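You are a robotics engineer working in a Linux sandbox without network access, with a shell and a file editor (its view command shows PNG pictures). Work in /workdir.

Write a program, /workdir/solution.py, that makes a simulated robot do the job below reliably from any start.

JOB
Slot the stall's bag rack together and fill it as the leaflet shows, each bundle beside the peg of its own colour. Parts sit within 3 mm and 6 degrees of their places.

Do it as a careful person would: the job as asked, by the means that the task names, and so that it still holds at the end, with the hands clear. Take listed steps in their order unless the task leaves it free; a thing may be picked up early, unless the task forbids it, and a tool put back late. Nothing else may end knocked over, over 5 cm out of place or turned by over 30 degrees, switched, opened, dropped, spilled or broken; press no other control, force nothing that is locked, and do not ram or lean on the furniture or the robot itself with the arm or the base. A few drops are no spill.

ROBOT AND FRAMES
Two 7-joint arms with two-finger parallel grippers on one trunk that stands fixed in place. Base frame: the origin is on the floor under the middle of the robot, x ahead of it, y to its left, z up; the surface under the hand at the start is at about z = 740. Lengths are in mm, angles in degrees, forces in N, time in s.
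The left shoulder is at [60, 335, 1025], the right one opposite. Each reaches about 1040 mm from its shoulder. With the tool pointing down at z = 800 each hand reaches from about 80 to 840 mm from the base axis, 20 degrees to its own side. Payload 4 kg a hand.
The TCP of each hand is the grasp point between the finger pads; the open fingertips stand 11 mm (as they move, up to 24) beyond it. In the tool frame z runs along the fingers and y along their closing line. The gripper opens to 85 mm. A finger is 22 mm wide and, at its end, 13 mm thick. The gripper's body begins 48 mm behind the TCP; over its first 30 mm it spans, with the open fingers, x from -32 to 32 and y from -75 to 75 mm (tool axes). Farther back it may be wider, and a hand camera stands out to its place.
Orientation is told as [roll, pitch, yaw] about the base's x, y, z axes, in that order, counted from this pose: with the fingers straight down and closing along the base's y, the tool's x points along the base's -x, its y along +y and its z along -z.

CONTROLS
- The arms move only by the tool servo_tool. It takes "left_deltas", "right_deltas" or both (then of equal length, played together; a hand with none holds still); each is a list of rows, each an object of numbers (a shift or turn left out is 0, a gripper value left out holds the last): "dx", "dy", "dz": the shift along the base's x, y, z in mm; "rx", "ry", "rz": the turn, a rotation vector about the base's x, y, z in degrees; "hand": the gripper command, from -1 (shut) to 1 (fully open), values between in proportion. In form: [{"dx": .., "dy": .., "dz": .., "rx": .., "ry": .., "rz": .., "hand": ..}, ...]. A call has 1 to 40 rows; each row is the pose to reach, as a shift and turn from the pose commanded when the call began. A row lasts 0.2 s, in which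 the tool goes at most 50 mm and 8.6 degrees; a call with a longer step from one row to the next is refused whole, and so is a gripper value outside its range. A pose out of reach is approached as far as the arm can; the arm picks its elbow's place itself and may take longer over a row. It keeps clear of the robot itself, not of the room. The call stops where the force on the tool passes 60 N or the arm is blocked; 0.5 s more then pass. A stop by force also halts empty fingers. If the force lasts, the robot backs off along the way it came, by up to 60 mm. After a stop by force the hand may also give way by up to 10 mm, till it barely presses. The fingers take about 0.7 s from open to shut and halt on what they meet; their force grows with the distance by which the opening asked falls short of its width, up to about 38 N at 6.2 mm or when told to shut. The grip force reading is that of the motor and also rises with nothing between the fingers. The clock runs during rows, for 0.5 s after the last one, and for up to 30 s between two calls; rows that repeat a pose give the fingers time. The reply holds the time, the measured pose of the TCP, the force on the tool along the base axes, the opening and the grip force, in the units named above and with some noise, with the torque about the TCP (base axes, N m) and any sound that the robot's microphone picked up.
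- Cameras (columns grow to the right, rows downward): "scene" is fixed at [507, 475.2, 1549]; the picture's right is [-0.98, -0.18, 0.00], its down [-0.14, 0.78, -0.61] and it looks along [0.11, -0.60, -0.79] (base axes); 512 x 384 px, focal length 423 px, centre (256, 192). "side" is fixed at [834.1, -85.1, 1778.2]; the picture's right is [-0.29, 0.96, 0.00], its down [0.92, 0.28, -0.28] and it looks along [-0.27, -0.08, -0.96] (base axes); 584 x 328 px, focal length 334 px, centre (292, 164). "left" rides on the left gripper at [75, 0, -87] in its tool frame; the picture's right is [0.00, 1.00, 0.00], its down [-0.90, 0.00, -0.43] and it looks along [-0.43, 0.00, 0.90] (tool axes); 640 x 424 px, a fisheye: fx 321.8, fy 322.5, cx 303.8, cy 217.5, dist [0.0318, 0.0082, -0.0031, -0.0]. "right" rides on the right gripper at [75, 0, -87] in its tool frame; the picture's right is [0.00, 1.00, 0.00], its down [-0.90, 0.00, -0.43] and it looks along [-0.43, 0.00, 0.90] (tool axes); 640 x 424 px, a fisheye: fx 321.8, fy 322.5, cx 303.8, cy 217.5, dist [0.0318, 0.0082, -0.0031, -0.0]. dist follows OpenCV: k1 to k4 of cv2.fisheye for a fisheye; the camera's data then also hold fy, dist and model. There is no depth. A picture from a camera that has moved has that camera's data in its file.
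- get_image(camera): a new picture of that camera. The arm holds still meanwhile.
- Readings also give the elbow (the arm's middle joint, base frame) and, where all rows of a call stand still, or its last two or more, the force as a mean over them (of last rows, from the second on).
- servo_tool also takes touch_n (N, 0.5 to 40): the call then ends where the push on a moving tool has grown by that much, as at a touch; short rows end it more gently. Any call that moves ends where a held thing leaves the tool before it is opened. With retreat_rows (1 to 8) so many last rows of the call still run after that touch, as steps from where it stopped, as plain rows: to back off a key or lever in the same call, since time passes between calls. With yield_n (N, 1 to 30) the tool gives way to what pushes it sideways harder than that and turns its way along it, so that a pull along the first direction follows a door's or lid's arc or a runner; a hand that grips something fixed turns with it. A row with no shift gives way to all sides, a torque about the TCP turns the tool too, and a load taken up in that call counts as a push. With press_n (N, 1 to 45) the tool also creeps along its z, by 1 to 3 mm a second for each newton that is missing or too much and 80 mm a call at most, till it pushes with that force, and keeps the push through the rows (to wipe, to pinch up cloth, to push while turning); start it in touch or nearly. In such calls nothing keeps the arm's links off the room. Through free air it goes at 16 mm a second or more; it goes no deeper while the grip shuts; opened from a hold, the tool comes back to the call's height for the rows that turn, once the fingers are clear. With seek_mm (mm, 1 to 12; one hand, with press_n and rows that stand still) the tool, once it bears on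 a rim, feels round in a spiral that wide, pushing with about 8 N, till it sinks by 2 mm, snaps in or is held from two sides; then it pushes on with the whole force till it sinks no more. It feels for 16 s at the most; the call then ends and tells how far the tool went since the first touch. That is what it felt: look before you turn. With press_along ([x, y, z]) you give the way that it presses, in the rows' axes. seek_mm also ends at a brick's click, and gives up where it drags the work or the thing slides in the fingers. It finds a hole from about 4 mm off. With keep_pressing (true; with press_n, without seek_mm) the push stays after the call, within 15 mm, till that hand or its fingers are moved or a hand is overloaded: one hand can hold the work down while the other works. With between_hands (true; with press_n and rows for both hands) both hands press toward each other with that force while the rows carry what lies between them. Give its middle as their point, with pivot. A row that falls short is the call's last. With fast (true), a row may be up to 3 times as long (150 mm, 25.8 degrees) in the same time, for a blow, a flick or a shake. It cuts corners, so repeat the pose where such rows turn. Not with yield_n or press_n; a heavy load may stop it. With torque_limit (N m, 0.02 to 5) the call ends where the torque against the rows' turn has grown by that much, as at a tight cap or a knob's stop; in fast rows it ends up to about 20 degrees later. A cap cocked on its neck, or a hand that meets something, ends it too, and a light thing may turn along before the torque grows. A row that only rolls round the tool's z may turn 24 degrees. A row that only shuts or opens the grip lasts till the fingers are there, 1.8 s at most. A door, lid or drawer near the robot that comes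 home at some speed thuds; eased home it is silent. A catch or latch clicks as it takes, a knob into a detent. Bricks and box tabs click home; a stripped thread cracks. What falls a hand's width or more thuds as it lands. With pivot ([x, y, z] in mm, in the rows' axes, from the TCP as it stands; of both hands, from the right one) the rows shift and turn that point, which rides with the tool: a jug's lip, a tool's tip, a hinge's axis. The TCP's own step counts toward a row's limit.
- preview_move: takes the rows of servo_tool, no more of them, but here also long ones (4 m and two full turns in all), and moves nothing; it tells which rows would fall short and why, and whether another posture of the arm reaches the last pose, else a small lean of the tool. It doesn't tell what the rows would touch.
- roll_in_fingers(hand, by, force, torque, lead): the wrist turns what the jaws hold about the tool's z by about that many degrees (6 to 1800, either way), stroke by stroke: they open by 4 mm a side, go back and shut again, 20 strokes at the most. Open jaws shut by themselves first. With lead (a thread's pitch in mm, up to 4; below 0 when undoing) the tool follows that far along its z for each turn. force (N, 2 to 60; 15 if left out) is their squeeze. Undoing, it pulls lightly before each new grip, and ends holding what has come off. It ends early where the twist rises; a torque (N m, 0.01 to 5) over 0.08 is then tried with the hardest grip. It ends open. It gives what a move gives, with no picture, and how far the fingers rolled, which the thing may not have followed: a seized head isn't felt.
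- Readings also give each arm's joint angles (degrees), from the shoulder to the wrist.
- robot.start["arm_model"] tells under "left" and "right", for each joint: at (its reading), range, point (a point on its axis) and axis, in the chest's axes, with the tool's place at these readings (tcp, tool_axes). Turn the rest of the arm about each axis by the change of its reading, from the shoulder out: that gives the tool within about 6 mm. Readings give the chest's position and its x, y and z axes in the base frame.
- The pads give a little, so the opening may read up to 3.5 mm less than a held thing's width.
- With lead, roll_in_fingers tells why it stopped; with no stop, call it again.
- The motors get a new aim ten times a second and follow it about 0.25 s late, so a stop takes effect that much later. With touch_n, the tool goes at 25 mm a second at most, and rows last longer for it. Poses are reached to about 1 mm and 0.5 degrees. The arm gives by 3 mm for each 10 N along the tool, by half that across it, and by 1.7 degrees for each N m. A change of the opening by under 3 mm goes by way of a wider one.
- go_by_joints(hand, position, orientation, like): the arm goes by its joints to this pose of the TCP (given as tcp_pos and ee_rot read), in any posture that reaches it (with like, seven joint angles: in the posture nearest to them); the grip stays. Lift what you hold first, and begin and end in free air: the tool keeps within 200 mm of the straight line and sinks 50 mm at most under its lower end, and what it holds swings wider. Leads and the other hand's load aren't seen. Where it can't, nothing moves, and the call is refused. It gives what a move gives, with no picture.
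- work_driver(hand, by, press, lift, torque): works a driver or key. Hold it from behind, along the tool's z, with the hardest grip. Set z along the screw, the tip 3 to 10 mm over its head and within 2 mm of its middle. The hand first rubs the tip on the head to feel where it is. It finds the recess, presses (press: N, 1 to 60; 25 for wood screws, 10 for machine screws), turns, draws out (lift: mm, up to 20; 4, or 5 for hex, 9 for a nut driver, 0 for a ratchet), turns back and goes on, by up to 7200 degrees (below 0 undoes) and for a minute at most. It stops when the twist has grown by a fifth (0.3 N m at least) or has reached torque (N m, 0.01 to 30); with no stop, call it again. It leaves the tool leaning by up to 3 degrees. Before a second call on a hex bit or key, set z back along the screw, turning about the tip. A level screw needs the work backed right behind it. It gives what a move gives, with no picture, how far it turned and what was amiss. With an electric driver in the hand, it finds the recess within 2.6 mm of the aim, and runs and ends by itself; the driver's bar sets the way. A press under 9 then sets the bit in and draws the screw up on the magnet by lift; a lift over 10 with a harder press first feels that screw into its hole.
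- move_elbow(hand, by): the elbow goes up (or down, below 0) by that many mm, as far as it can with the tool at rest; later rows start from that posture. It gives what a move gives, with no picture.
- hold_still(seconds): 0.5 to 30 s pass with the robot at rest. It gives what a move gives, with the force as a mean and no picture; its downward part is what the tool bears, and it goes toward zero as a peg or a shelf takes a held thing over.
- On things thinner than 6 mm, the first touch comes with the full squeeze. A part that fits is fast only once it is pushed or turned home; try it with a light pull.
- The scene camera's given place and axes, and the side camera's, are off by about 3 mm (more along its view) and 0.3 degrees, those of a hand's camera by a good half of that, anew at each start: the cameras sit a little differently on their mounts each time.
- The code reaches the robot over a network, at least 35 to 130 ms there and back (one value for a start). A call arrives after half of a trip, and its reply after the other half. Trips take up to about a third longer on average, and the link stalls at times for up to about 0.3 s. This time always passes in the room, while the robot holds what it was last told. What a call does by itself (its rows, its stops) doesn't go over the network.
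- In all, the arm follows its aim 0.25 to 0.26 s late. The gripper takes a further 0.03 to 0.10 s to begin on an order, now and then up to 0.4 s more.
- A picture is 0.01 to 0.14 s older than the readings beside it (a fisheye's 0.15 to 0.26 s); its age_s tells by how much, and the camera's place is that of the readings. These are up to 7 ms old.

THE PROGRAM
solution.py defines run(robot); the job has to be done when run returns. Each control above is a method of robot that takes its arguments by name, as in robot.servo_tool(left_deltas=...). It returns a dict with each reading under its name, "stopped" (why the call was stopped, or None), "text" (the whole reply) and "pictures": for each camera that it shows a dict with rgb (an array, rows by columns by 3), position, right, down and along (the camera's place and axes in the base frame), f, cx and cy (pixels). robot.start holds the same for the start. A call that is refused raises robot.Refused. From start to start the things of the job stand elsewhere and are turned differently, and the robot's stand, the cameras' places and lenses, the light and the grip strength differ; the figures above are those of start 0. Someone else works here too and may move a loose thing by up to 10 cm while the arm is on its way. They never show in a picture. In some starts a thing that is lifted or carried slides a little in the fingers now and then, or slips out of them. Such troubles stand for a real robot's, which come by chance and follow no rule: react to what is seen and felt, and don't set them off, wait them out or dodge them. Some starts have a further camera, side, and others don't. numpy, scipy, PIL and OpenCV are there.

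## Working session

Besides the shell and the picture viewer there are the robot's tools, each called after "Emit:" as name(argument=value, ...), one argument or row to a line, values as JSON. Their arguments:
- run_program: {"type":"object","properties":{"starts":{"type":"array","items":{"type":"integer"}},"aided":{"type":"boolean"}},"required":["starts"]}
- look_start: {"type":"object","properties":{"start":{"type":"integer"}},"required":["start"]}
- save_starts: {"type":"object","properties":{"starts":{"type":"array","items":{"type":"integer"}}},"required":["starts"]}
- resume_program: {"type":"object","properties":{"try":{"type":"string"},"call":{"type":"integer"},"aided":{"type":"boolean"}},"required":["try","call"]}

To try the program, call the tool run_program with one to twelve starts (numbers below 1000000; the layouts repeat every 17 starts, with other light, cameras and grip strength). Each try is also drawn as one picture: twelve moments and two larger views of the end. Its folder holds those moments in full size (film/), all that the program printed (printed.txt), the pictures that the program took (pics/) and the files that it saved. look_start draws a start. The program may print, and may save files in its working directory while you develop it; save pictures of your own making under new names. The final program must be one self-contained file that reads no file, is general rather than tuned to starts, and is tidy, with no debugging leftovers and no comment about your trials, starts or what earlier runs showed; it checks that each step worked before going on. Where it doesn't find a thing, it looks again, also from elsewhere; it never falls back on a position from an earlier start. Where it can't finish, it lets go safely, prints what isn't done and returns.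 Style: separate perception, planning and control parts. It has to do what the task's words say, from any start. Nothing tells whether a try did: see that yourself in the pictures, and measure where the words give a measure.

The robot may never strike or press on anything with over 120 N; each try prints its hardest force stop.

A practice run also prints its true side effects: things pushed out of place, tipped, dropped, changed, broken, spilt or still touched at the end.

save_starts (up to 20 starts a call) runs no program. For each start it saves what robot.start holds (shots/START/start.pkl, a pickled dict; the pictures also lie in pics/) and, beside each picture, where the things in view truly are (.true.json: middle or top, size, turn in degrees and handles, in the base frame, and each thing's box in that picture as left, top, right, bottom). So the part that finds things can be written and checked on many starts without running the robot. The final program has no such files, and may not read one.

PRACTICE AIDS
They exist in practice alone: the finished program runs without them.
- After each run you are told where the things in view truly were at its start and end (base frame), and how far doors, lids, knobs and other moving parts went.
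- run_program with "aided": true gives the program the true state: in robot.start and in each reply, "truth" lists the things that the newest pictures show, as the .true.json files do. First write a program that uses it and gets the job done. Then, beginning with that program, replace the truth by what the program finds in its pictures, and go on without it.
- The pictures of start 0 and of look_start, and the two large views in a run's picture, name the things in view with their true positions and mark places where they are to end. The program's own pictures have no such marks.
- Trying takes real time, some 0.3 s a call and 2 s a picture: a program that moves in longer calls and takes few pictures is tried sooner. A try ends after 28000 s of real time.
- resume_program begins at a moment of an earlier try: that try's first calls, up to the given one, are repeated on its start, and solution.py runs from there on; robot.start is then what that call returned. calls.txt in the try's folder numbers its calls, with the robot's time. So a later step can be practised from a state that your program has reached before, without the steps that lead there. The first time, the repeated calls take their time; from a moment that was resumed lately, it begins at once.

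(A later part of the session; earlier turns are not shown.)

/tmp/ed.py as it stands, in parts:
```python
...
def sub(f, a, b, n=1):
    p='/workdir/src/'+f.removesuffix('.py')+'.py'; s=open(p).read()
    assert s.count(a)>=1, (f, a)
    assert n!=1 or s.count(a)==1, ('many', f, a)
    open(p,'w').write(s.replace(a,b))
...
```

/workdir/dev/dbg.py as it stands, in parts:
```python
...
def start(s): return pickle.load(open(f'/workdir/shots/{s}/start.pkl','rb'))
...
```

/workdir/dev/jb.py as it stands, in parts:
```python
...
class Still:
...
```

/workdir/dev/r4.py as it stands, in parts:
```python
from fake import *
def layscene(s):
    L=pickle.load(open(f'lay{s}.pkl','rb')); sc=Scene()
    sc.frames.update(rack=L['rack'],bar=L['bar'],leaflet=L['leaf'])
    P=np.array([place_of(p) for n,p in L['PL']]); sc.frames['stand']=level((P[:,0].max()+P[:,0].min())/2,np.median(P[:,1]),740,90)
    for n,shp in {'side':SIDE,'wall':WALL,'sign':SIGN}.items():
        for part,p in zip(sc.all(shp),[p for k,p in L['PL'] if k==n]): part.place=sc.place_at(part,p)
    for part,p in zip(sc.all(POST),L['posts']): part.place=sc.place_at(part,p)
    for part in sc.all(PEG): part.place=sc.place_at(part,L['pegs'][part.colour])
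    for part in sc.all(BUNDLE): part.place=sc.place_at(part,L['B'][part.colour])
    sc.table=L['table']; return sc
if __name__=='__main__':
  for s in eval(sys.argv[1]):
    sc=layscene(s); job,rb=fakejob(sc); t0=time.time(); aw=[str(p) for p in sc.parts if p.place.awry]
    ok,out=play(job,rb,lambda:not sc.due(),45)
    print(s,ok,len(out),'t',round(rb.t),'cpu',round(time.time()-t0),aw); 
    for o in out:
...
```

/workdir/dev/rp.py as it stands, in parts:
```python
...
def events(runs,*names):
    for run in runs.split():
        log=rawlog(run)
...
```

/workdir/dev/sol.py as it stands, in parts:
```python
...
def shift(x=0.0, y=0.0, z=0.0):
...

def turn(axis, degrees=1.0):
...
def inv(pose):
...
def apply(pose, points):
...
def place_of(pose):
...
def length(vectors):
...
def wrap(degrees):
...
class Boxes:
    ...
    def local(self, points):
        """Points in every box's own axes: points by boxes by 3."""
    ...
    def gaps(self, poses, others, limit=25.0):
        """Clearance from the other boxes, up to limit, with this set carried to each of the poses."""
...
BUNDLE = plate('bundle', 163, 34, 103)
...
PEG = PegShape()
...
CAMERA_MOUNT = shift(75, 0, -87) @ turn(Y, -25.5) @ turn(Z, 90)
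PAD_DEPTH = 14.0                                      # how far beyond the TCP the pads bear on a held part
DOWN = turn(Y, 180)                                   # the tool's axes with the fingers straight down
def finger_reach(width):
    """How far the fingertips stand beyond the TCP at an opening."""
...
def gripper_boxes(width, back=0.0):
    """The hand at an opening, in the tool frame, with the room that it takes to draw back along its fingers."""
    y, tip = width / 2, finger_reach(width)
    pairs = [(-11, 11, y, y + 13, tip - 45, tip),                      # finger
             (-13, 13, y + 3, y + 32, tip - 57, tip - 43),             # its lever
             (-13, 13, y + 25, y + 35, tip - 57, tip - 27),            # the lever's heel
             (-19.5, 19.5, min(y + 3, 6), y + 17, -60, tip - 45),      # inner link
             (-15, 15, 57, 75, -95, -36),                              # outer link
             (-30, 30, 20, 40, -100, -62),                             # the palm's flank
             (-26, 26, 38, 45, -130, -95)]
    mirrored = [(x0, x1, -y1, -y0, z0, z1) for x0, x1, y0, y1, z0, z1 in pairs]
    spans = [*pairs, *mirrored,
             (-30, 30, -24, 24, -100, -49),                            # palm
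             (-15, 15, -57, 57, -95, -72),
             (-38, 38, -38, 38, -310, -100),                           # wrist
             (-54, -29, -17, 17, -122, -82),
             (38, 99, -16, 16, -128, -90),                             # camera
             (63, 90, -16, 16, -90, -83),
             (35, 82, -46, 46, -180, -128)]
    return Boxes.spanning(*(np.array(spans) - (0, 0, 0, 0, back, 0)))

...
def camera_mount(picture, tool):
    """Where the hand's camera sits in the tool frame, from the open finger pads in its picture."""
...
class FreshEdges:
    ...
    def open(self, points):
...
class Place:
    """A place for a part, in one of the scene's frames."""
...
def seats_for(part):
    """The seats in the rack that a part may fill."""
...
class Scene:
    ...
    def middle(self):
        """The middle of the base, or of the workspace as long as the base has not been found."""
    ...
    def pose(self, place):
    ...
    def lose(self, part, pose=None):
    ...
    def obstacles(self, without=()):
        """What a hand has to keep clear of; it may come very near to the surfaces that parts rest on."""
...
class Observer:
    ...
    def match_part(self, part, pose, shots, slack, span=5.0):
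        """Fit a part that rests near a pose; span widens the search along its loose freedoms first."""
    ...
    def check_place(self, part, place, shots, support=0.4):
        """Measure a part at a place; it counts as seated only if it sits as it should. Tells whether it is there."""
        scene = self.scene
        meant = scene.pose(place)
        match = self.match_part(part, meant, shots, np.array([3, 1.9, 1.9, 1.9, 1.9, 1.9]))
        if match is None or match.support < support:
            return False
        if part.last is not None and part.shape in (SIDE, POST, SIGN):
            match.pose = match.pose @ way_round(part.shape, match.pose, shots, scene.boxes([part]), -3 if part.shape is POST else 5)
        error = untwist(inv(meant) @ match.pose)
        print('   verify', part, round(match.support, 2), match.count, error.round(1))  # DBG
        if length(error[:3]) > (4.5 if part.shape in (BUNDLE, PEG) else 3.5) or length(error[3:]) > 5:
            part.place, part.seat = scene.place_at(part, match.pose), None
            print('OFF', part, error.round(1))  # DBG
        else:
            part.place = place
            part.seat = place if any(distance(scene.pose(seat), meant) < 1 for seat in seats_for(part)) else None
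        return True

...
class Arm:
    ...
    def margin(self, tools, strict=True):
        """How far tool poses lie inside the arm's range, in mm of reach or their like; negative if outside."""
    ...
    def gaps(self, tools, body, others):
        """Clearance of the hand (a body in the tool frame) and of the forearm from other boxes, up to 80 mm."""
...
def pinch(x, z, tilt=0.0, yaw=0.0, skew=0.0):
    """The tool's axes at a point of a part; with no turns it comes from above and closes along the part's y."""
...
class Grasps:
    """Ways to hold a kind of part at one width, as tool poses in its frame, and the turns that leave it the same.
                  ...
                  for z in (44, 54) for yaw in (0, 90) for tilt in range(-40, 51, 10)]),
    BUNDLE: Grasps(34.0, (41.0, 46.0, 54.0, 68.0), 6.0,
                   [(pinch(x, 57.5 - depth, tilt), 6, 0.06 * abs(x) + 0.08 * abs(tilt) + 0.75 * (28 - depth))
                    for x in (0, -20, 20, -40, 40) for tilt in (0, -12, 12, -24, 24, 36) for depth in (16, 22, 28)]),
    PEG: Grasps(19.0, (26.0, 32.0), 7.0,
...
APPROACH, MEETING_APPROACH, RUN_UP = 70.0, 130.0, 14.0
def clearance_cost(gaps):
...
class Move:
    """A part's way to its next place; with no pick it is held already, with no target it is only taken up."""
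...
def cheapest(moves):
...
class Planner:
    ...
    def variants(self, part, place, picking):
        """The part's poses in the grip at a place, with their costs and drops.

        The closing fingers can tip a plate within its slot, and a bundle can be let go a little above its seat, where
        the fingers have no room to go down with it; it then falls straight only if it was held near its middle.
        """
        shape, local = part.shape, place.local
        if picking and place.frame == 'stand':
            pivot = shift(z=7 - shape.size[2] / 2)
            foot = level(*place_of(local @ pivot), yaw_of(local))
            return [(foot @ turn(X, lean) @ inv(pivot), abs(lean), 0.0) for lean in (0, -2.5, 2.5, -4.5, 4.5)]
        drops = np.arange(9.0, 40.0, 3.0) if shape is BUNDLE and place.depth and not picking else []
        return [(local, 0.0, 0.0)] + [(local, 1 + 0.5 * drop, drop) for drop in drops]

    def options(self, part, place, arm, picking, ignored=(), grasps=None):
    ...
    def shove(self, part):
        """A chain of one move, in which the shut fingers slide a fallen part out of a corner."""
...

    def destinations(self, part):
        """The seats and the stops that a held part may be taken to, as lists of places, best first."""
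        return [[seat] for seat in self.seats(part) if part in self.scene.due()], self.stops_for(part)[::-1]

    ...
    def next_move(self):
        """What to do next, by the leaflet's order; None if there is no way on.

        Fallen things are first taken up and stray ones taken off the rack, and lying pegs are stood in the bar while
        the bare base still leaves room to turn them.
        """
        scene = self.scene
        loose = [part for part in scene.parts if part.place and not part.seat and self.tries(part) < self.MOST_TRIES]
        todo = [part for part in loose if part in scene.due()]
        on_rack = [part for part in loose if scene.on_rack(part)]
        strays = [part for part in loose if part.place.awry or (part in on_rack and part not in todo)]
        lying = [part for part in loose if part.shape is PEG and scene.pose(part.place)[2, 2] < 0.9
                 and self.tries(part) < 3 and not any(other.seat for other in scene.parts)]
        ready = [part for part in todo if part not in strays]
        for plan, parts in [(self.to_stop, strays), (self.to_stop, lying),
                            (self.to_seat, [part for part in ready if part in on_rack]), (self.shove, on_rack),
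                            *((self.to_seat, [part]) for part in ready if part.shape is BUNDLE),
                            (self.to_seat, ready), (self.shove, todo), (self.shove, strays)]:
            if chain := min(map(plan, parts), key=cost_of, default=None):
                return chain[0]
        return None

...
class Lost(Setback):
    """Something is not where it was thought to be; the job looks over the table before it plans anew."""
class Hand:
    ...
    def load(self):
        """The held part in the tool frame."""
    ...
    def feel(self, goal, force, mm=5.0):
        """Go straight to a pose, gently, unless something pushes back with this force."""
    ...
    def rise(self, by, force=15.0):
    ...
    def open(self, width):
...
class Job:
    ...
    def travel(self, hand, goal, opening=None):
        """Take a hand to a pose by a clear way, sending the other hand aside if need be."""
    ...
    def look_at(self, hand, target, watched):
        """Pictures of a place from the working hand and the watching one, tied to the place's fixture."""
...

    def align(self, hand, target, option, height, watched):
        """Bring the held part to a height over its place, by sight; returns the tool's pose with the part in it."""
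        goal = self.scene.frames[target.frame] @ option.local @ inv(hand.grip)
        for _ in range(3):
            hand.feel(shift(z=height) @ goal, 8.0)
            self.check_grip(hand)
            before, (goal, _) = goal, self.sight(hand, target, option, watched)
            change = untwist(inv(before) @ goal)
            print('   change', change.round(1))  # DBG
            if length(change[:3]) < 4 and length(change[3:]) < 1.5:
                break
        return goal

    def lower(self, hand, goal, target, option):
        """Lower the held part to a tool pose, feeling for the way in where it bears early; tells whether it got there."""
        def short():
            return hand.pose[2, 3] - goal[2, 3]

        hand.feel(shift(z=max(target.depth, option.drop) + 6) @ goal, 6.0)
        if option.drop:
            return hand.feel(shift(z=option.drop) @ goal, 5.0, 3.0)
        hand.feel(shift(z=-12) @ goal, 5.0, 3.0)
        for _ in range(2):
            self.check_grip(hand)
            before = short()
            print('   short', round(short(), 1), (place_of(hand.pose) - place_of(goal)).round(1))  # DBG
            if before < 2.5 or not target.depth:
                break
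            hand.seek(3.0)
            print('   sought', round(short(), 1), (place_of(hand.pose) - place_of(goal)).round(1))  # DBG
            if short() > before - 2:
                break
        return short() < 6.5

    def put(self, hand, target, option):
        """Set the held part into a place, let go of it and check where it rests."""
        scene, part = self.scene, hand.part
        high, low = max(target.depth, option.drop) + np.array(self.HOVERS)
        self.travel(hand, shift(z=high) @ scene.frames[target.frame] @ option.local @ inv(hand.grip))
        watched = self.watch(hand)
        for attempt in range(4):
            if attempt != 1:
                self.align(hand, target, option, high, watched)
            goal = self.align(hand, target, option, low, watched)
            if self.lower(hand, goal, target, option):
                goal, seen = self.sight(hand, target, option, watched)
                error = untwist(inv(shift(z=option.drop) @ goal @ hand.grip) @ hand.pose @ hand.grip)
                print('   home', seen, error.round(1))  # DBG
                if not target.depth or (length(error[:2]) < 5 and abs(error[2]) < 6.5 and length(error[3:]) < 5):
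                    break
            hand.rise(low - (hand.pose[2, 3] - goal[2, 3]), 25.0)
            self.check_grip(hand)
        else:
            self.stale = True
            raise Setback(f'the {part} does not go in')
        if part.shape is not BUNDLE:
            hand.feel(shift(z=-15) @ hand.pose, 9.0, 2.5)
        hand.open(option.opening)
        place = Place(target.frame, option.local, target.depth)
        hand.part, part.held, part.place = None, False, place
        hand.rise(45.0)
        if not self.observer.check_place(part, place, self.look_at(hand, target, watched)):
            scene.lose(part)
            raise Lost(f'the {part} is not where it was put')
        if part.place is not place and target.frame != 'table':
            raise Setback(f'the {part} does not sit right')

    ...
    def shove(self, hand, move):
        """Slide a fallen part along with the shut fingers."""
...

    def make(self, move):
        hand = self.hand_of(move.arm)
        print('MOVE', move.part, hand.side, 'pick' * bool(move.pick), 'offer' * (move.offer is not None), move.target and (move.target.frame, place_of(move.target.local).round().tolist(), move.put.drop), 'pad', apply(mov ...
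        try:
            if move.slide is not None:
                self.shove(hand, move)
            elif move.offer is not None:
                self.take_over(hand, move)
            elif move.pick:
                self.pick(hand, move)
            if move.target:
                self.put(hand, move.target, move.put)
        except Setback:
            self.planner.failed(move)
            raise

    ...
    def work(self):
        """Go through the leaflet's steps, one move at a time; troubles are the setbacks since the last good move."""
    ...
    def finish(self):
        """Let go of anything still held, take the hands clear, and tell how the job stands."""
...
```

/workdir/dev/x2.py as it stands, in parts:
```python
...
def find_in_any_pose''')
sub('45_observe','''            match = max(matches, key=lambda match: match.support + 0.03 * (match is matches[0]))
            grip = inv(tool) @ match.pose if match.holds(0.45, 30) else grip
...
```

View /tmp/b3.png

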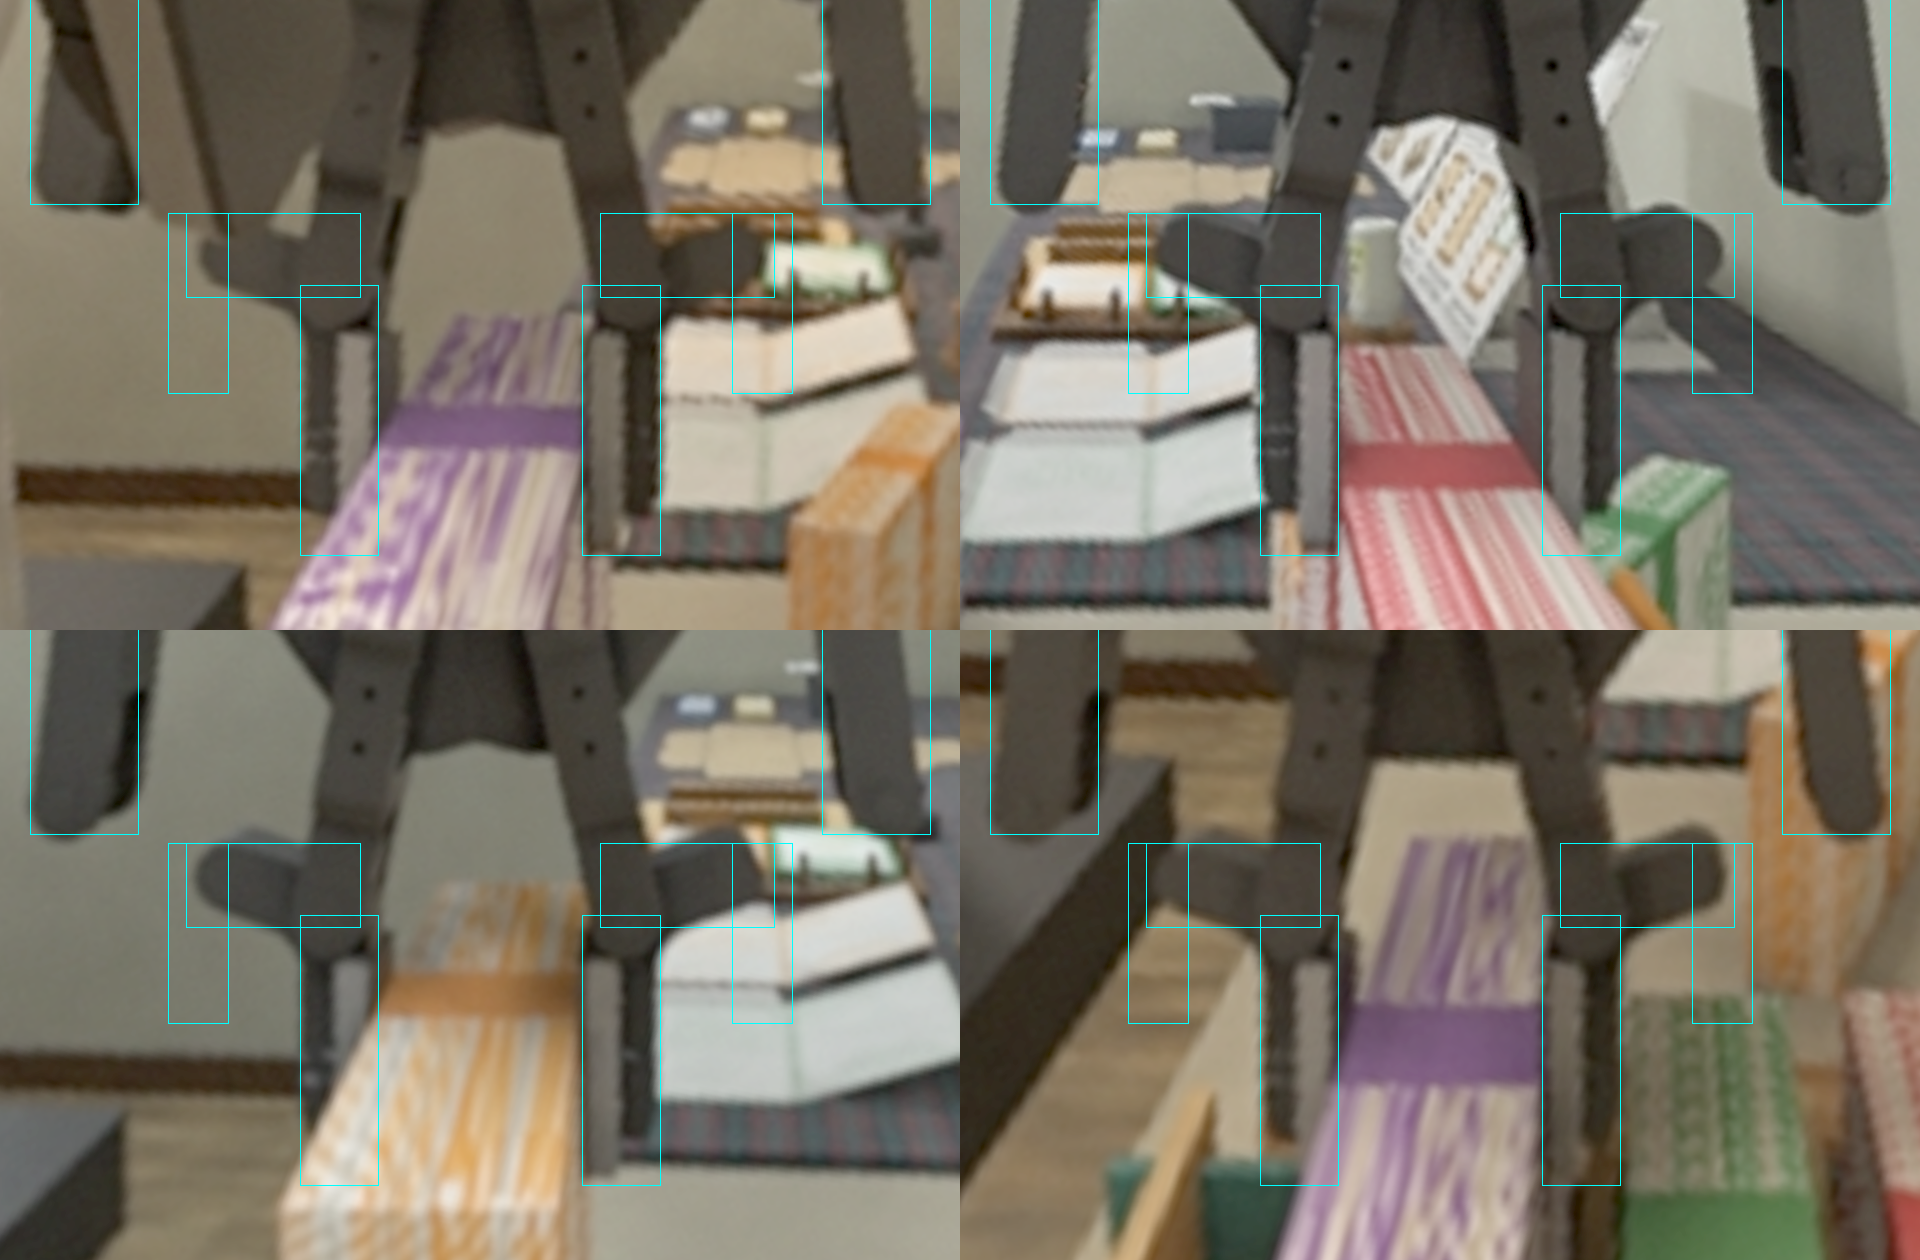

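```bash
cd /workdir/dev; cat jb.py; cat build.py; cat ../src/40_scene.py; grep -n "heel" -r src_bak*/20_shapes.py | cut -c1-160
```

```text
from rp import *
class Still:
    class Refused(Exception): pass
    def __init__(s,start): s.start=start
def jobat(run,i):
    """job with hands as read at call i and the scene of the last event before it"""
    evs=[e for e in events(run) if e.i<=i]; log=evs[0].log
    job=Job(Still(log[0][2])); sc=evs[-1].scene('after') if 'after' in evs[-1].e else evs[-1].scene()
    job.scene=sc; job.observer=Observer(sc); job.planner=Planner(sc,[job.left.arm,job.right.arm])
    k=max(j for j in range(i+1) if log[j][0]!='get_image')
    for h in job.hands: h.readings=log[k][2]; h.pose=h.measured()
    try: sc.table=pickle.load(open(f'lay{int(run.split("start")[1])%17}.pkl','rb'))['table']
    except Exception: pass
    for e in evs[::-1]:
        if e.name in('examine','in_hand') and sc.parts[e.e['args'][0][1]].held:
            tool,grip=e.e['args'][1][1],e.e['args'][2][1]; p=sc.parts[e.e['args'][0][1]]
            h=min([h for h in job.hands if h.width<75] or job.hands,key=lambda h:distance(h.pose,tool)); h.part,h.grip,h.span=p,grip,h.width; break
    return job,log
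def why(job,hand,goal,opening=None):
    arm,start,other=hand.arm,hand.pose,hand.other; body=hand.body(opening); obstacles=job.scene.obstacles(); oa=other.boxes()+other.load().at(other.pose)
    ends=np.array([start,goal]); ce,apart=body.gaps(ends,obstacles),min(40.0,arm.gaps(ends[:1],body,oa)[0]-5); reach=length(body.corners()[:,:2]).max()
    print('clear ends',ce,'apart',apart,'goal gap',arm.gaps(ends[1:],body,oa),'margins',arm.margin(ends),'spin',hand.spin)
    for height in np.arange(min(start[2,3],goal[2,3]),1140,45.0):
        a,b=(shift(z=max(height-e[2,3],0))@e for e in ends); across=arm.between(a,b,np.linspace(0,1,41),hand.spin)
        path=np.concatenate([arm.pulled_in(l) for l in (line(start,a,8),across,line(b,goal,8))]); needed=np.full(len(path),24.0)
        for e,c in zip(ends,ce): needed=np.minimum(needed,c-1+0.4*(length(place_of(path-e)[:,:2])+reach*length(path[:,:3,0]-e[:3,0])))
        s=body.gaps(path,obstacles)-needed; m=arm.margin(path[8:-8],strict=False); g=arm.gaps(path,body,oa)
        print(round(height),'slack %.0f@%d margin %.0f@%d gap %.0f@%d'%(s.min(),s.argmin(),m.min(),m.argmin()+8,g.min(),g.argmin()))
import glob,sys
src=''.join(open(f).read() for f in sorted(glob.glob('/workdir/src/*.py')))
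extra=''.join(open(f).read() for f in sys.argv[1:])
open('/workdir/solution.py','w').write(src.rstrip('\n')+'\n'+extra)
open('/workdir/dev/sol.py','w').write(src)


# ======================================================================================================
# What is known about the table
# ======================================================================================================

@dataclass(eq=False)
class Place:
    """A place for a part, in one of the scene's frames."""
    frame: str
    local: np.ndarray
    depth: float = 0.0                # how far the part sinks in between other things
    awry: bool = False                # the part has fallen there, and does not stand as such parts do


@dataclass(eq=False)
class Part:
    shape: Shape
    colour: str
    place: Place = None               # None while it is held or lost
    seat: Place = None                # the seat in the rack that it fills
    held: bool = False
    last: np.ndarray = None           # its pose when it was lost

    def __str__(self):
        return f'{self.colour} {self.shape.name}' if self.shape in (PEG, BUNDLE) else self.shape.name


def seats_for(part):
    """The seats in the rack that a part may fill."""
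    def seat(x, y, foot, depth):
        middle = -PEG.TIP if part.shape is PEG else part.shape.size[2] / 2
        return Place('rack', level(x, y, foot + middle, 90 * (part.shape is SIDE)), depth)

    if part.shape is SIDE:
        return [seat(x, 0, -SOCKET_DEPTH, SOCKET_DEPTH) for x in (GROOVE_X, -GROOVE_X)]
    if part.shape is WALL:
        return [seat(0, y, 0, SIDE.size[2] - SOCKET_DEPTH) for y in WALL_Y]
    if part.shape is POST:
        return [seat(x, POST_Y, -SOCKET_DEPTH, SOCKET_DEPTH) for x in (-POST_X, POST_X)]
    if part.shape is SIGN:
        depth = POST_SLOT + SIGN_NOTCH
        return [seat(0, POST_Y, POST.size[2] - SOCKET_DEPTH - depth, depth)]
    y = BAY_Y[COLOURS.index(part.colour)]
    return [seat(PEG_X, y, -SOCKET_DEPTH, SOCKET_DEPTH) if part.shape is PEG else seat(0, y, 0, WALL.size[2])]


class Scene:
    FIXTURES = {'rack': BASE, 'bar': BAR, 'stand': STAND, 'leaflet': LEAFLET}

    def __init__(self):
        self.frames = {'table': np.eye(4)}
        self.parts = ([Part(SIDE, 'teal') for _ in range(2)] + [Part(WALL, 'wood') for _ in WALL_Y]
                      + [Part(PEG, colour) for colour in COLOURS] + [Part(POST, 'wood') for _ in range(2)]
                      + [Part(SIGN, 'orange')] + [Part(BUNDLE, colour) for colour in COLOURS])
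        self.table = np.zeros((0, 3)), np.zeros(0)

    def all(self, shape):
        return [part for part in self.parts if part.shape is shape]

    def missing(self, shape):
        return [part for part in self.all(shape) if not part.place and not part.held]

    def due(self):
        """The parts that the leaflet's present step still asks for."""
        waiting = [part for part in self.parts if not part.seat]
        return [part for part in waiting if part.shape is waiting[0].shape]

    def middle(self):
        """The middle of the base, or of the workspace as long as the base has not been found."""
        if 'rack' not in self.frames:
            return shift(*np.reshape(WORKSPACE, (2, 2)).mean(1), TABLE)
        return BASE.boxes.at(self.frames['rack']).poses[0]

    def on_rack(self, part):
        x, y, _ = apply(inv(self.frames['rack']), place_of(self.pose(part.place))) if part.place else (np.inf,) * 3
        return BASE_OUTLINE[0] < x < BASE_OUTLINE[1] and BASE_OUTLINE[2] < y < BASE_OUTLINE[3]

    def plates(self):
        return [part for part in self.parts if part.shape in (SIDE, WALL, SIGN)]

    def pose(self, place):
        return self.frames[place.frame] @ place.local

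    def place_at(self, part, pose):
        """A part's pose as a place: in the frame of the fixture in which it stands, if there is one."""
        shape = part.shape
        lifted = np.array([shift(z=z) @ pose for z in np.arange(0, 3.1, 0.5)])
        pose = lifted[np.argmax(shape.boxes.gaps(lifted, self.floors()) > -0.3)]
        body, lean = shape.boxes.at(pose), angle(pose[:3, 2], Z)
        bottom = body.heights()[0].min()
        beside = [box.heights()[1][0] for box in self.boxes([part, 'leaflet']).each()
                  if body.gaps(np.eye(4)[None], box)[0] < 5]
        depth = float(np.clip(max(beside, default=0) - bottom, 0, 70))
        upright = shape is PEG or lean < (4 if shape in (POST, BUNDLE) else 12)
        foot = apply(pose, [(0, 0, shape.boxes.heights()[0].min())])
        for name in {PEG: ('rack', 'bar'), POST: ('rack', 'bar'), BUNDLE: ('rack',)}.get(shape, ('stand',)):
            if upright and name in self.frames:
                gap = self.FIXTURES[name].boxes.at(self.frames[name]).distances(foot).min()
                if gap < 3 and (depth > 6 or shape in (PEG, BUNDLE)):
                    return Place(name, inv(self.frames[name]) @ pose, depth)
        standing = shape is PEG or (shape in (POST, BUNDLE) and upright and bottom < TABLE + 4)
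        return Place('table', pose, depth, awry=not standing)

    def lose(self, part, pose=None):
        part.last = self.pose(part.place) if pose is None else pose
        part.place, part.seat, part.held = None, None, False

    def stored(self, name):
        return [part for part in self.parts if part.place and part.place.frame == name]

    def forget(self, name):
        for part in self.stored(name):
            part.place = None
        del self.frames[name]

    def fast(self, name):
        """The parts that stand in a fixture without play."""
        return [part for part in self.stored(name) if part.shape in (SIDE, WALL, POST) and (part.seat or name == 'bar')]

    def model(self, name):
        """A fixture together with the parts that stand fast in it, as one shape."""
        return assembly([(self.FIXTURES[name], np.eye(4))] + [(part.shape, part.place.local) for part in self.fast(name)])

    def things(self, without=()):
        """The shapes and poses of everything on the table but some parts, or fixtures given by name."""
        return ([(shape, self.frames[name]) for name, shape in self.FIXTURES.items()
                 if name in self.frames and name not in without]
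                + [(part.shape, self.pose(part.place)) for part in self.parts if part.place and part not in without])

    def boxes(self, without=()):
        return sum((shape.boxes.at(pose) for shape, pose in self.things(without)), Boxes())

    def room_at(self, spots):
        """How far spots lie from the table's edge and from anything unknown."""
        points, room = self.table
        cells = np.clip(np.round((spots - points[0])[..., :2] / 5), 0, (points[-1] - points[0])[:2] / 5).astype(int)
        return room.reshape(-1, int(np.ptp(points[:, 0]) / 5) + 1)[cells[..., 1], cells[..., 0]]

    def floors(self):
        return Boxes.spanning((0, 1500, -1500, 1500, TABLE - 100, TABLE)) + self.boxes([*self.parts, 'leaflet'])

    def obstacles(self, without=()):
        """What a hand has to keep clear of; it may come very near to the surfaces that parts rest on."""
        return self.floors().at(shift(z=-1.5)) + self.boxes([*without, 'rack', 'bar', 'stand'])

    def lookalikes(self, peg):
        """The things that show a peg's colour too."""
        others = [part for part in self.parts if part is peg or part.colour != peg.colour]
        return self.boxes([*others, 'rack', 'bar', 'stand']).grown(2.5)

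    def vacant(self, places, part=None):
        """Those of some places that are empty, but for a part that lies awry there."""
        taken = self.boxes([*self.FIXTURES, *([part] if part and part.place and part.place.awry else [])])
        return [place for place in places
                if place.frame in self.frames and taken.distances(place_of(self.pose(place))[None]).min(initial=99) > 5]

    def open_seats(self, part):
        taken = [other.seat.local for other in self.parts if other.seat and other is not part]
        return [seat for seat in seats_for(part) if all(distance(seat.local, local) > 1 for local in taken)]
src_bak1/20_shapes.py:182:             (-13, 13, y + 25, y + 35, tip - 57, tip - 27),            # the lever's heel
src_bak2/20_shapes.py:186:             (-13, 13, y + 25, y + 35, tip - 57, tip - 27),            # the lever's heel
src_bak3/20_shapes.py:186:             (-13, 13, y + 25, y + 35, tip - 57, tip - 27),            # the lever's heel
src_bak4/20_shapes.py:186:             (-13, 13, y + 25, y + 35, tip - 57, tip - 27),            # the lever's heel
src_bak5/20_shapes.py:186:             (-13, 13, y + 25, y + 35, tip - 57, tip - 27),            # the lever's heel
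src_bak6/20_shapes.py:186:             (-13, 13, y + 25, y + 35, tip - 57, tip - 27),            # the lever's heel
```

```bash
cd /workdir; cp -r src dev/src_bak7; cd dev; cat ed.py; ls lay*.pkl | wc -l; python3 - <<'E'
from ed import *
sub('55_plan','''    BUNDLE: Grasps(34.0, (41.0, 46.0, 54.0, 68.0), 6.0,
                   [(pinch(x, 57.5 - depth, tilt), 6, 0.06 * abs(x) + 0.08 * abs(tilt) + 0.75 * (28 - depth))
                    for x in (0, -20, 20, -40, 40) for tilt in (0, -12, 12, -24, 24, 36) for depth in (16, 22, 28)]),''',
'''    BUNDLE: Grasps(34.0, (41.0, 46.0, 54.0, 68.0), 5.0,
                   [(pinch(x, 57.5 - depth, tilt), 6, 0.06 * abs(x) + 0.08 * abs(tilt) + (28 - depth) ** 2 / 18)
                    for x in (0, -20, 20, -40, 40) for tilt in (0, -12, 12, -24, 24, 36) for depth in (16, 20, 24, 28)]),''')
sub('55_plan','''        The closing fingers can tip a plate within its slot, and a bundle can be let go a little above its seat, where
        the fingers have no room to go down with it; it then falls straight only if it was held near its middle.
''','''        The closing fingers can tip a plate within its slot. A bundle can be tipped in its bay, so that a finger fits
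        between it and its neighbour; else it is let go a little above its seat, and must then be held near its middle.
''')
sub('55_plan','''        drops = np.arange(9.0, 40.0, 3.0) if shape is BUNDLE and place.depth and not picking else []
        return [(local, 0.0, 0.0)] + [(local, 1 + 0.5 * drop, drop) for drop in drops]
''','''        if picking or shape is not BUNDLE or not place.depth:
            return [(local, 0.0, 0.0)]
        edges = [(shift(*shape.size / 2 * (0, side, -1)), -2.5 * side) for side in (1, -1)]
        return ([(local, 0.0, 0.0)] + [(local @ edge @ turn(X, lean) @ inv(edge), 1.0, 0.0) for edge, lean in edges]
                + [(local, 2 + 0.5 * drop, drop) for drop in np.arange(9.0, 40.0, 3.0)])
''')
sub('70_job','''    def align(self, hand, target, option, height, watched):''','''    def align(self, hand, target, option, height, watched, within=4.0):''')
sub('70_job','''if length(change[:3]) < 4 and length(change[3:]) < 1.5:''','''if length(change[:3]) < within and length(change[3:]) < 1.5:''')
sub('70_job','''        hand.feel(shift(z=max(target.depth, option.drop) + 6) @ goal, 6.0)
        if option.drop:
            return hand.feel(shift(z=option.drop) @ goal, 5.0, 3.0)
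        hand.feel(shift(z=-12) @ goal, 5.0, 3.0)
''','''        hand.feel(shift(z=min(max(target.depth, option.drop) + 6, short())) @ goal, 6.0)
        if option.drop:
            return hand.feel(shift(z=option.drop) @ goal, 5.0, 3.0)
        hand.feel(shift(z=-12) @ goal, *(3.0, 1.5) if hand.part.shape is BUNDLE else (5.0, 3.0))
''')
sub('70_job','''            goal = self.align(hand, target, option, low, watched)
''','''            goal = self.align(hand, target, option, low, watched)
            if part.shape is BUNDLE and target.depth:                  # its bay is too roomy to guide it
                goal = self.align(hand, target, option, option.drop or 5.0, watched, 1.0)
''')
sub('70_job','''        place = Place(target.frame, option.local, target.depth)
''','''        place = Place(target.frame, target.local if part.shape is BUNDLE else option.local, target.depth)
''')
sub('45_observe','''        match = self.match_part(part, meant, shots, np.array([3, 1.9, 1.9, 1.9, 1.9, 1.9]))
''','''        slack = (4, 4, 0.5, 0.2, 0.2, 1.9) if part.shape is BUNDLE else (3, 1.9, 1.9, 1.9, 1.9, 1.9)
        match = self.match_part(part, meant, shots, np.array(slack))
''')
sub('45_observe','''        if length(error[:3]) > (4.5 if part.shape in (BUNDLE, PEG) else 3.5) or length(error[3:]) > 5:
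''','''        along = part.shape is BUNDLE and place.depth and part.nudges < 3 and abs(error[0]) > 1.2 and length(error[:2]) > 2.2
        if along or length(error[:3]) > {BUNDLE: 7.0, PEG: 4.5}.get(part.shape, 3.5) or length(error[3:]) > 5:
''')
sub('40_scene','''    last: np.ndarray = None           # its pose when it was lost
''','''    last: np.ndarray = None           # its pose when it was lost
    nudges: int = 0                   # how often it has been pushed toward the middle of its bay
''')
sub('55_plan','''    def destinations(self, part):''','''    def centre(self, part):
        """A chain of one move, in which the shut fingers push a bundle by its end to the middle of its own bay."""
        scene, seat = self.scene, seats_for(part)[0]
        meant = scene.pose(seat)
        offset = apply(inv(meant), place_of(scene.pose(part.place)))
        if part.shape is not BUNDLE or part.place.awry or length(offset) > 8:
            return None
        end, tilts = np.sign(offset[0]), np.tile((0, -12, 12, -24, 24), 2)
        poses = np.array([pinch(end * (BUNDLE.size[0] / 2 + FINGER), BUNDLE.size[2] / 2 - 16, tilt, yaw)
                          for tilt, yaw in zip(tilts, np.repeat((90, -90), 5))]) @ shift(z=-finger_reach(0))
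        slide = -end * RUN_UP * meant[:3, 0]
        costs = abs(tilts) / 12 + clearance_cost(gripper_boxes(0).gaps(meant @ poses, scene.obstacles([part]), 10.0))
        move = cheapest(Move(part, arm, pose, 0.0, cost + 0.08 * max(45 - margin, 0), target=seat, slide=slide)
                        for arm in self.arms for pose, cost, margin in zip(poses, costs, arm.margin(meant @ poses))
                        if margin > 1)
        return move and [move]

    def destinations(self, part):''')
sub('55_plan','''        for plan, parts in [(self.to_stop, strays), (self.to_stop, lying),
''','''        for plan, parts in [(self.to_stop, strays), (self.to_stop, lying), (self.centre, ready),
''')
sub('20_shapes','''PAD_DEPTH = 14.0  ''','''FINGER = 13.0                                         # a finger's thickness
PAD_DEPTH = 14.0  ''')
sub('20_shapes','''(-11, 11, y, y + 13, tip - 45, tip),                      # finger''','''(-11, 11, y, y + FINGER, tip - 45, tip),                  # finger''')
sub('70_job','''    def make(self, move):''','''    def nudge(self, hand, move):
        """Push a bundle by its end to the middle of its bay."""
        part, seat, back = move.part, move.target, shift(*-move.slide)
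        part.nudges += 1
        self.travel(hand, shift(z=45) @ back @ self.scene.pose(seat) @ move.grasp, 0.0)
        self.look_at(hand, seat, False)
        goal = self.scene.pose(seat) @ move.grasp
        if hand.feel(back @ goal, 4.0):
            hand.feel(goal, 6.0, 2.0)
            hand.feel(back @ goal, 6.0)
        hand.rise(70.0)
        hand.open(85.0)
        if not self.observer.check_place(part, seat, self.look_at(hand, seat, False)):
            self.scene.lose(part)
            raise Lost(f'the {part} is not where it was pushed')

    def make(self, move):''')
sub('70_job','''            if move.slide is not None:
                self.shove(hand, move)
            elif move.offer''','''            if move.slide is not None:
                return self.nudge(hand, move) if move.target else self.shove(hand, move)
            if move.offer''')
sub('70_job','''round(move.cost), 't', self''','''round(move.cost), 't', self''')
sub('70_job','''move.put.drop), 'pad\'''','''move.put and (float(move.put.drop), round(move.put.local[2, 1], 2))), 'pad\'''')
E
cat > res.py <<'E'
"""python3 res.py RUN INDEX [extra code] -> dev/resw.py, to be built after wrap.py"""
from jb import *
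import base64,zlib
run,i=sys.argv[1],int(sys.argv[2])
evs=[e for e in events(run) if e.i<=i]; log=evs[0].log; st=log[0][2]
mounts={}
job=Job(Still(st))
for h in job.hands:
    p=dict(st['pictures'][h.side]); p['rgb']=cv2.imdecode(p['rgb'],1); m=camera_mount(p,h.pose); mounts[h.side]=CAMERA_MOUNT if m is None else m
k=max(j for j in range(i+1) if log[j][0]!='get_image')
table=pickle.load(open(f'lay{int(run.split("start")[1])%17}.pkl','rb'))['table']
state=dict(readings={a:b for a,b in log[k][2].items() if a not in('pictures','truth')},model=st['arm_model'],chest=st['chest position'],mounts=mounts,snap=evs[-1].e['after'],table=tuple(np.float32(t) for t in table))
open('resw.py','w').write('''
import base64, zlib
STATE = pickle.loads(zlib.decompress(base64.b64decode(%r)))
def _run(robot):
    robot.start = dict(STATE['readings'], arm_model=STATE['model']); robot.start['chest position'] = STATE['chest']
    job = Job(robot); sc = job.scene; d = STATE['snap']; sc.frames.update(d['frames']); sc.table = tuple(np.float64(t) for t in STATE['table']); job.surveys = 1
    for h in job.hands: h.mount = STATE['mounts'][h.side]
    for p, (a, b, h), l in zip(sc.parts, d['parts'], d['last']):
        p.place = Place(**a[1]) if a[0] == 'place' else None; p.seat = p.place if b[0] == 'place' else None; p.last = l
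    %s
    try: job.work()
    finally: job.finish()
'''%(base64.b64encode(zlib.compress(pickle.dumps(state))).decode(), sys.argv[3] if len(sys.argv)>3 else 'pass'))
print('ok',evs[-1].name,evs[-1].i,k)
E
cd ..; python3 dev/build.py dev/wrap.py; cd dev; OMP_NUM_THREADS=1 python3 res.py 021_start132 519; sed -n 515,522p ../runs/021_start132/calls.txt | cut -c1-100; cd ..;  python3 dev/build.py dev/wrap.py dev/resw.py; cd dev; OMP_NUM_THREADS=1 timeout 300 python3 -u r4.py "[13]" all | grep -E "True|False|bundle"
```

```text
import sys
def sub(f, a, b, n=1):
    p='/workdir/src/'+f.removesuffix('.py')+'.py'; s=open(p).read()
    assert s.count(a)>=1, (f, a)
    assert n!=1 or s.count(a)==1, ('many', f, a)
    open(p,'w').write(s.replace(a,b))
def between(f, a, b, new):
    """replace from the start of a up to (not including) b"""
    p='/workdir/src/'+f.removesuffix('.py')+'.py'; s=open(p).read()
    i=s.index(a); j=s.index(b,i+1) if b else len(s)
    open(p,'w').write(s[:i]+new+s[j:])
17
ok check_place 519 517
515 1079.5 s servo_tool
516 1080.5 s servo_tool
517 1083.7 s servo_tool
518 1083.8 s get_image
519 1084.0 s get_image
520 1090.2 s servo_tool
521 1090.3 s get_image
522 1091.7 s servo_tool
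13 True 19 t 675 cpu 45 []
      red bundle right w34 c20 pad[ 0  0 40] z[ 0.  0. -1.] y[0. 1. 0.] lean 0 o46 -> rack[ 0. 72. 52.]
      green bundle right w34 c8 pad[20  0 36] z[ 0.  0. -1.] y[0. 1. 0.] lean 0 o54 -> rack[ 0. 24. 52.]
      purple bundle right w34 c7 pad[ 0  0 36] z[ 0.  0. -1.] y[0. 1. 0.] lean 0 o68 -> rack[  0. -24.  52.]
      orange bundle right w34 c7 pad[ 0  0 36] z[ 0.  0. -1.] y[0. 1. 0.] lean 0 o68 -> rack[  0. -72.  52.]
```

```bash
cd /workdir/dev; cat > inj.py <<'E'
_sight = Job.sight
def sight(self, hand, target, option, watched):
    goal, seen = _sight(self, hand, target, option, watched)
    off = {'red': -2.8, 'purple': 2.8}.get(hand.part.colour, 0) * (target.frame == 'rack')
    return shift(*off * self.scene.frames['rack'][:3, 0]) @ goal, seen
Job.sight = sight
E
cd ..; python3 dev/build.py dev/wrap.py dev/resw.py dev/inj.py
```

```text
(no output)
```

Emit:
resume_program(
  try="021_start132",
  call=519,
  aided=true,
)

```text
start 132: the program ran to its end; ended at 2776 s after 720 calls; force stops 0; side effects: none; picture: runs/022_start132/film.png
truly, at the start (base frame, mm): rack base middle [543.0, -54.0, 751.0], turned 90.0 degrees; cross wall middle [360.0, 225.0, 778.0], turned -90.0 degrees; cross wall middle [400.0, 225.0, 778.0], turned -90.0 degrees; cross wall middle [440.0, 225.0, 778.0], turned -90.0 degrees; cross wall middle [480.0, 222.0, 778.0], turned -89.0 degrees; cross wall middle [520.0, 225.0, 778.0], turned -90.0 degrees; slotted side middle [560.0, 225.0, 780.0], turned -90.0 degrees; slotted side middle [600.0, 225.0, 780.0], turned -90.0 degrees; stall sign middle [642.0, 225.0, 781.0], turned -90.0 degrees; sign post middle [571.0, -220.0, 816.0], turned -90.0 degrees; sign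 post middle [623.0, -220.0, 816.0], turned -90.0 degrees; orange bag bundle middle [513.0, -357.0, 791.0], turned -91.0 degrees; orange marker peg middle [415.0, -220.0, 763.0], turned -90.0 degrees; purple bag bundle middle [388.0, -381.0, 791.0], turned -94.0 degrees; purple marker peg middle [519.0, -220.0, 763.0], turned -90.0 degrees; green bag bundle middle [750.0, -295.0, 791.0], turned 174.0 degrees
truly, at the end (base frame, mm): rack base middle [543.0, -55.0, 751.0], turned 90.0 degrees; cross wall middle [459.0, -70.0, 794.0], turned 90.0 degrees; cross wall middle [555.0, -69.0, 794.0], turned -90.0 degrees; cross wall middle [507.0, -70.0, 794.0], turned -90.0 degrees; cross wall middle [651.0, -69.0, 794.0], turned 90.0 degrees; cross wall middle [603.0, -69.0, 794.0], turned 90.0 degrees; slotted side middle [555.0, 19.0, 782.0], turned -180.0 degrees; slotted side middle [556.0, -158.0, 782.0], turned -180.0 degrees; stall sign middle [423.0, -71.0, 885.0], turned -90.0 degrees; sign post middle [423.0, -10.0, 818.0], turned 90.0 degrees; sign post middle [424.0, -130.0, 818.0], turned -90.0 degrees; orange bag bundle middle [629.0, -69.0, 813.0], turned -90.0 degrees; orange marker peg middle [626.0, 52.0, 765.0], turned -3.0 degrees; purple bag bundle middle [580.0, -68.0, 813.0], turned -90.0 degrees; purple marker peg middle [579.0, 52.0, 765.0], turned 110.0 degrees; green bag bundle middle [531.0, -69.0, 813.0], turned 91.0 degrees
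Setback: the right hand fell short
OFF red bundle [-3.7  1.4 -0.  -0.   0.  -0.2]
Setback: the red bundle does not sit right
OFF red bundle [-3.4  1.3 -0.2 -0.   0.  -0.1]
OFF purple bundle [ 2.5 -0.6 -0.2 -0.  -0.   0. ]
Setback: the purple bundle does not sit right
OFF red peg [ 2.9 10.5 -1.4 -7.6 90.6  7.5]
Setback: the orange peg is no longer in its place
FOUND post (array([329., -93., 749.]), array([-1.,  0.,  0.]), 'table', True, 21)
FOUND sign (array([428., -55., 856.]), array([-0.67,  0.  ,  0.74]), 'table', True, 70)
Setback: the sign is not where it was put
FOUND sign (array([567., 224., 780.]), array([ 0.  , -0.24,  0.97]), 'table', True, 16)
LOST sign width 0.1 at [630. 228. 890.]
Setback: the sign slipped out
FOUND post (array([429.,  81., 768.]), array([-0.98, -0.  , -0.2 ]), 'table', True, 70)
FOUND sign (array([632., 257., 764.]), array([ 0.  , -1.  , -0.01]), 'table', True, 0)
OFF sign [ -0.3  -0.5  -0.5 179.5   0.4   0.5]
Setback: the sign does not sit right
Setback: the fingers met something on their way to the sign
Setback: the sign has moved
Done: the rack is built and filled.
real 1693 cpu 459 calls 721
```

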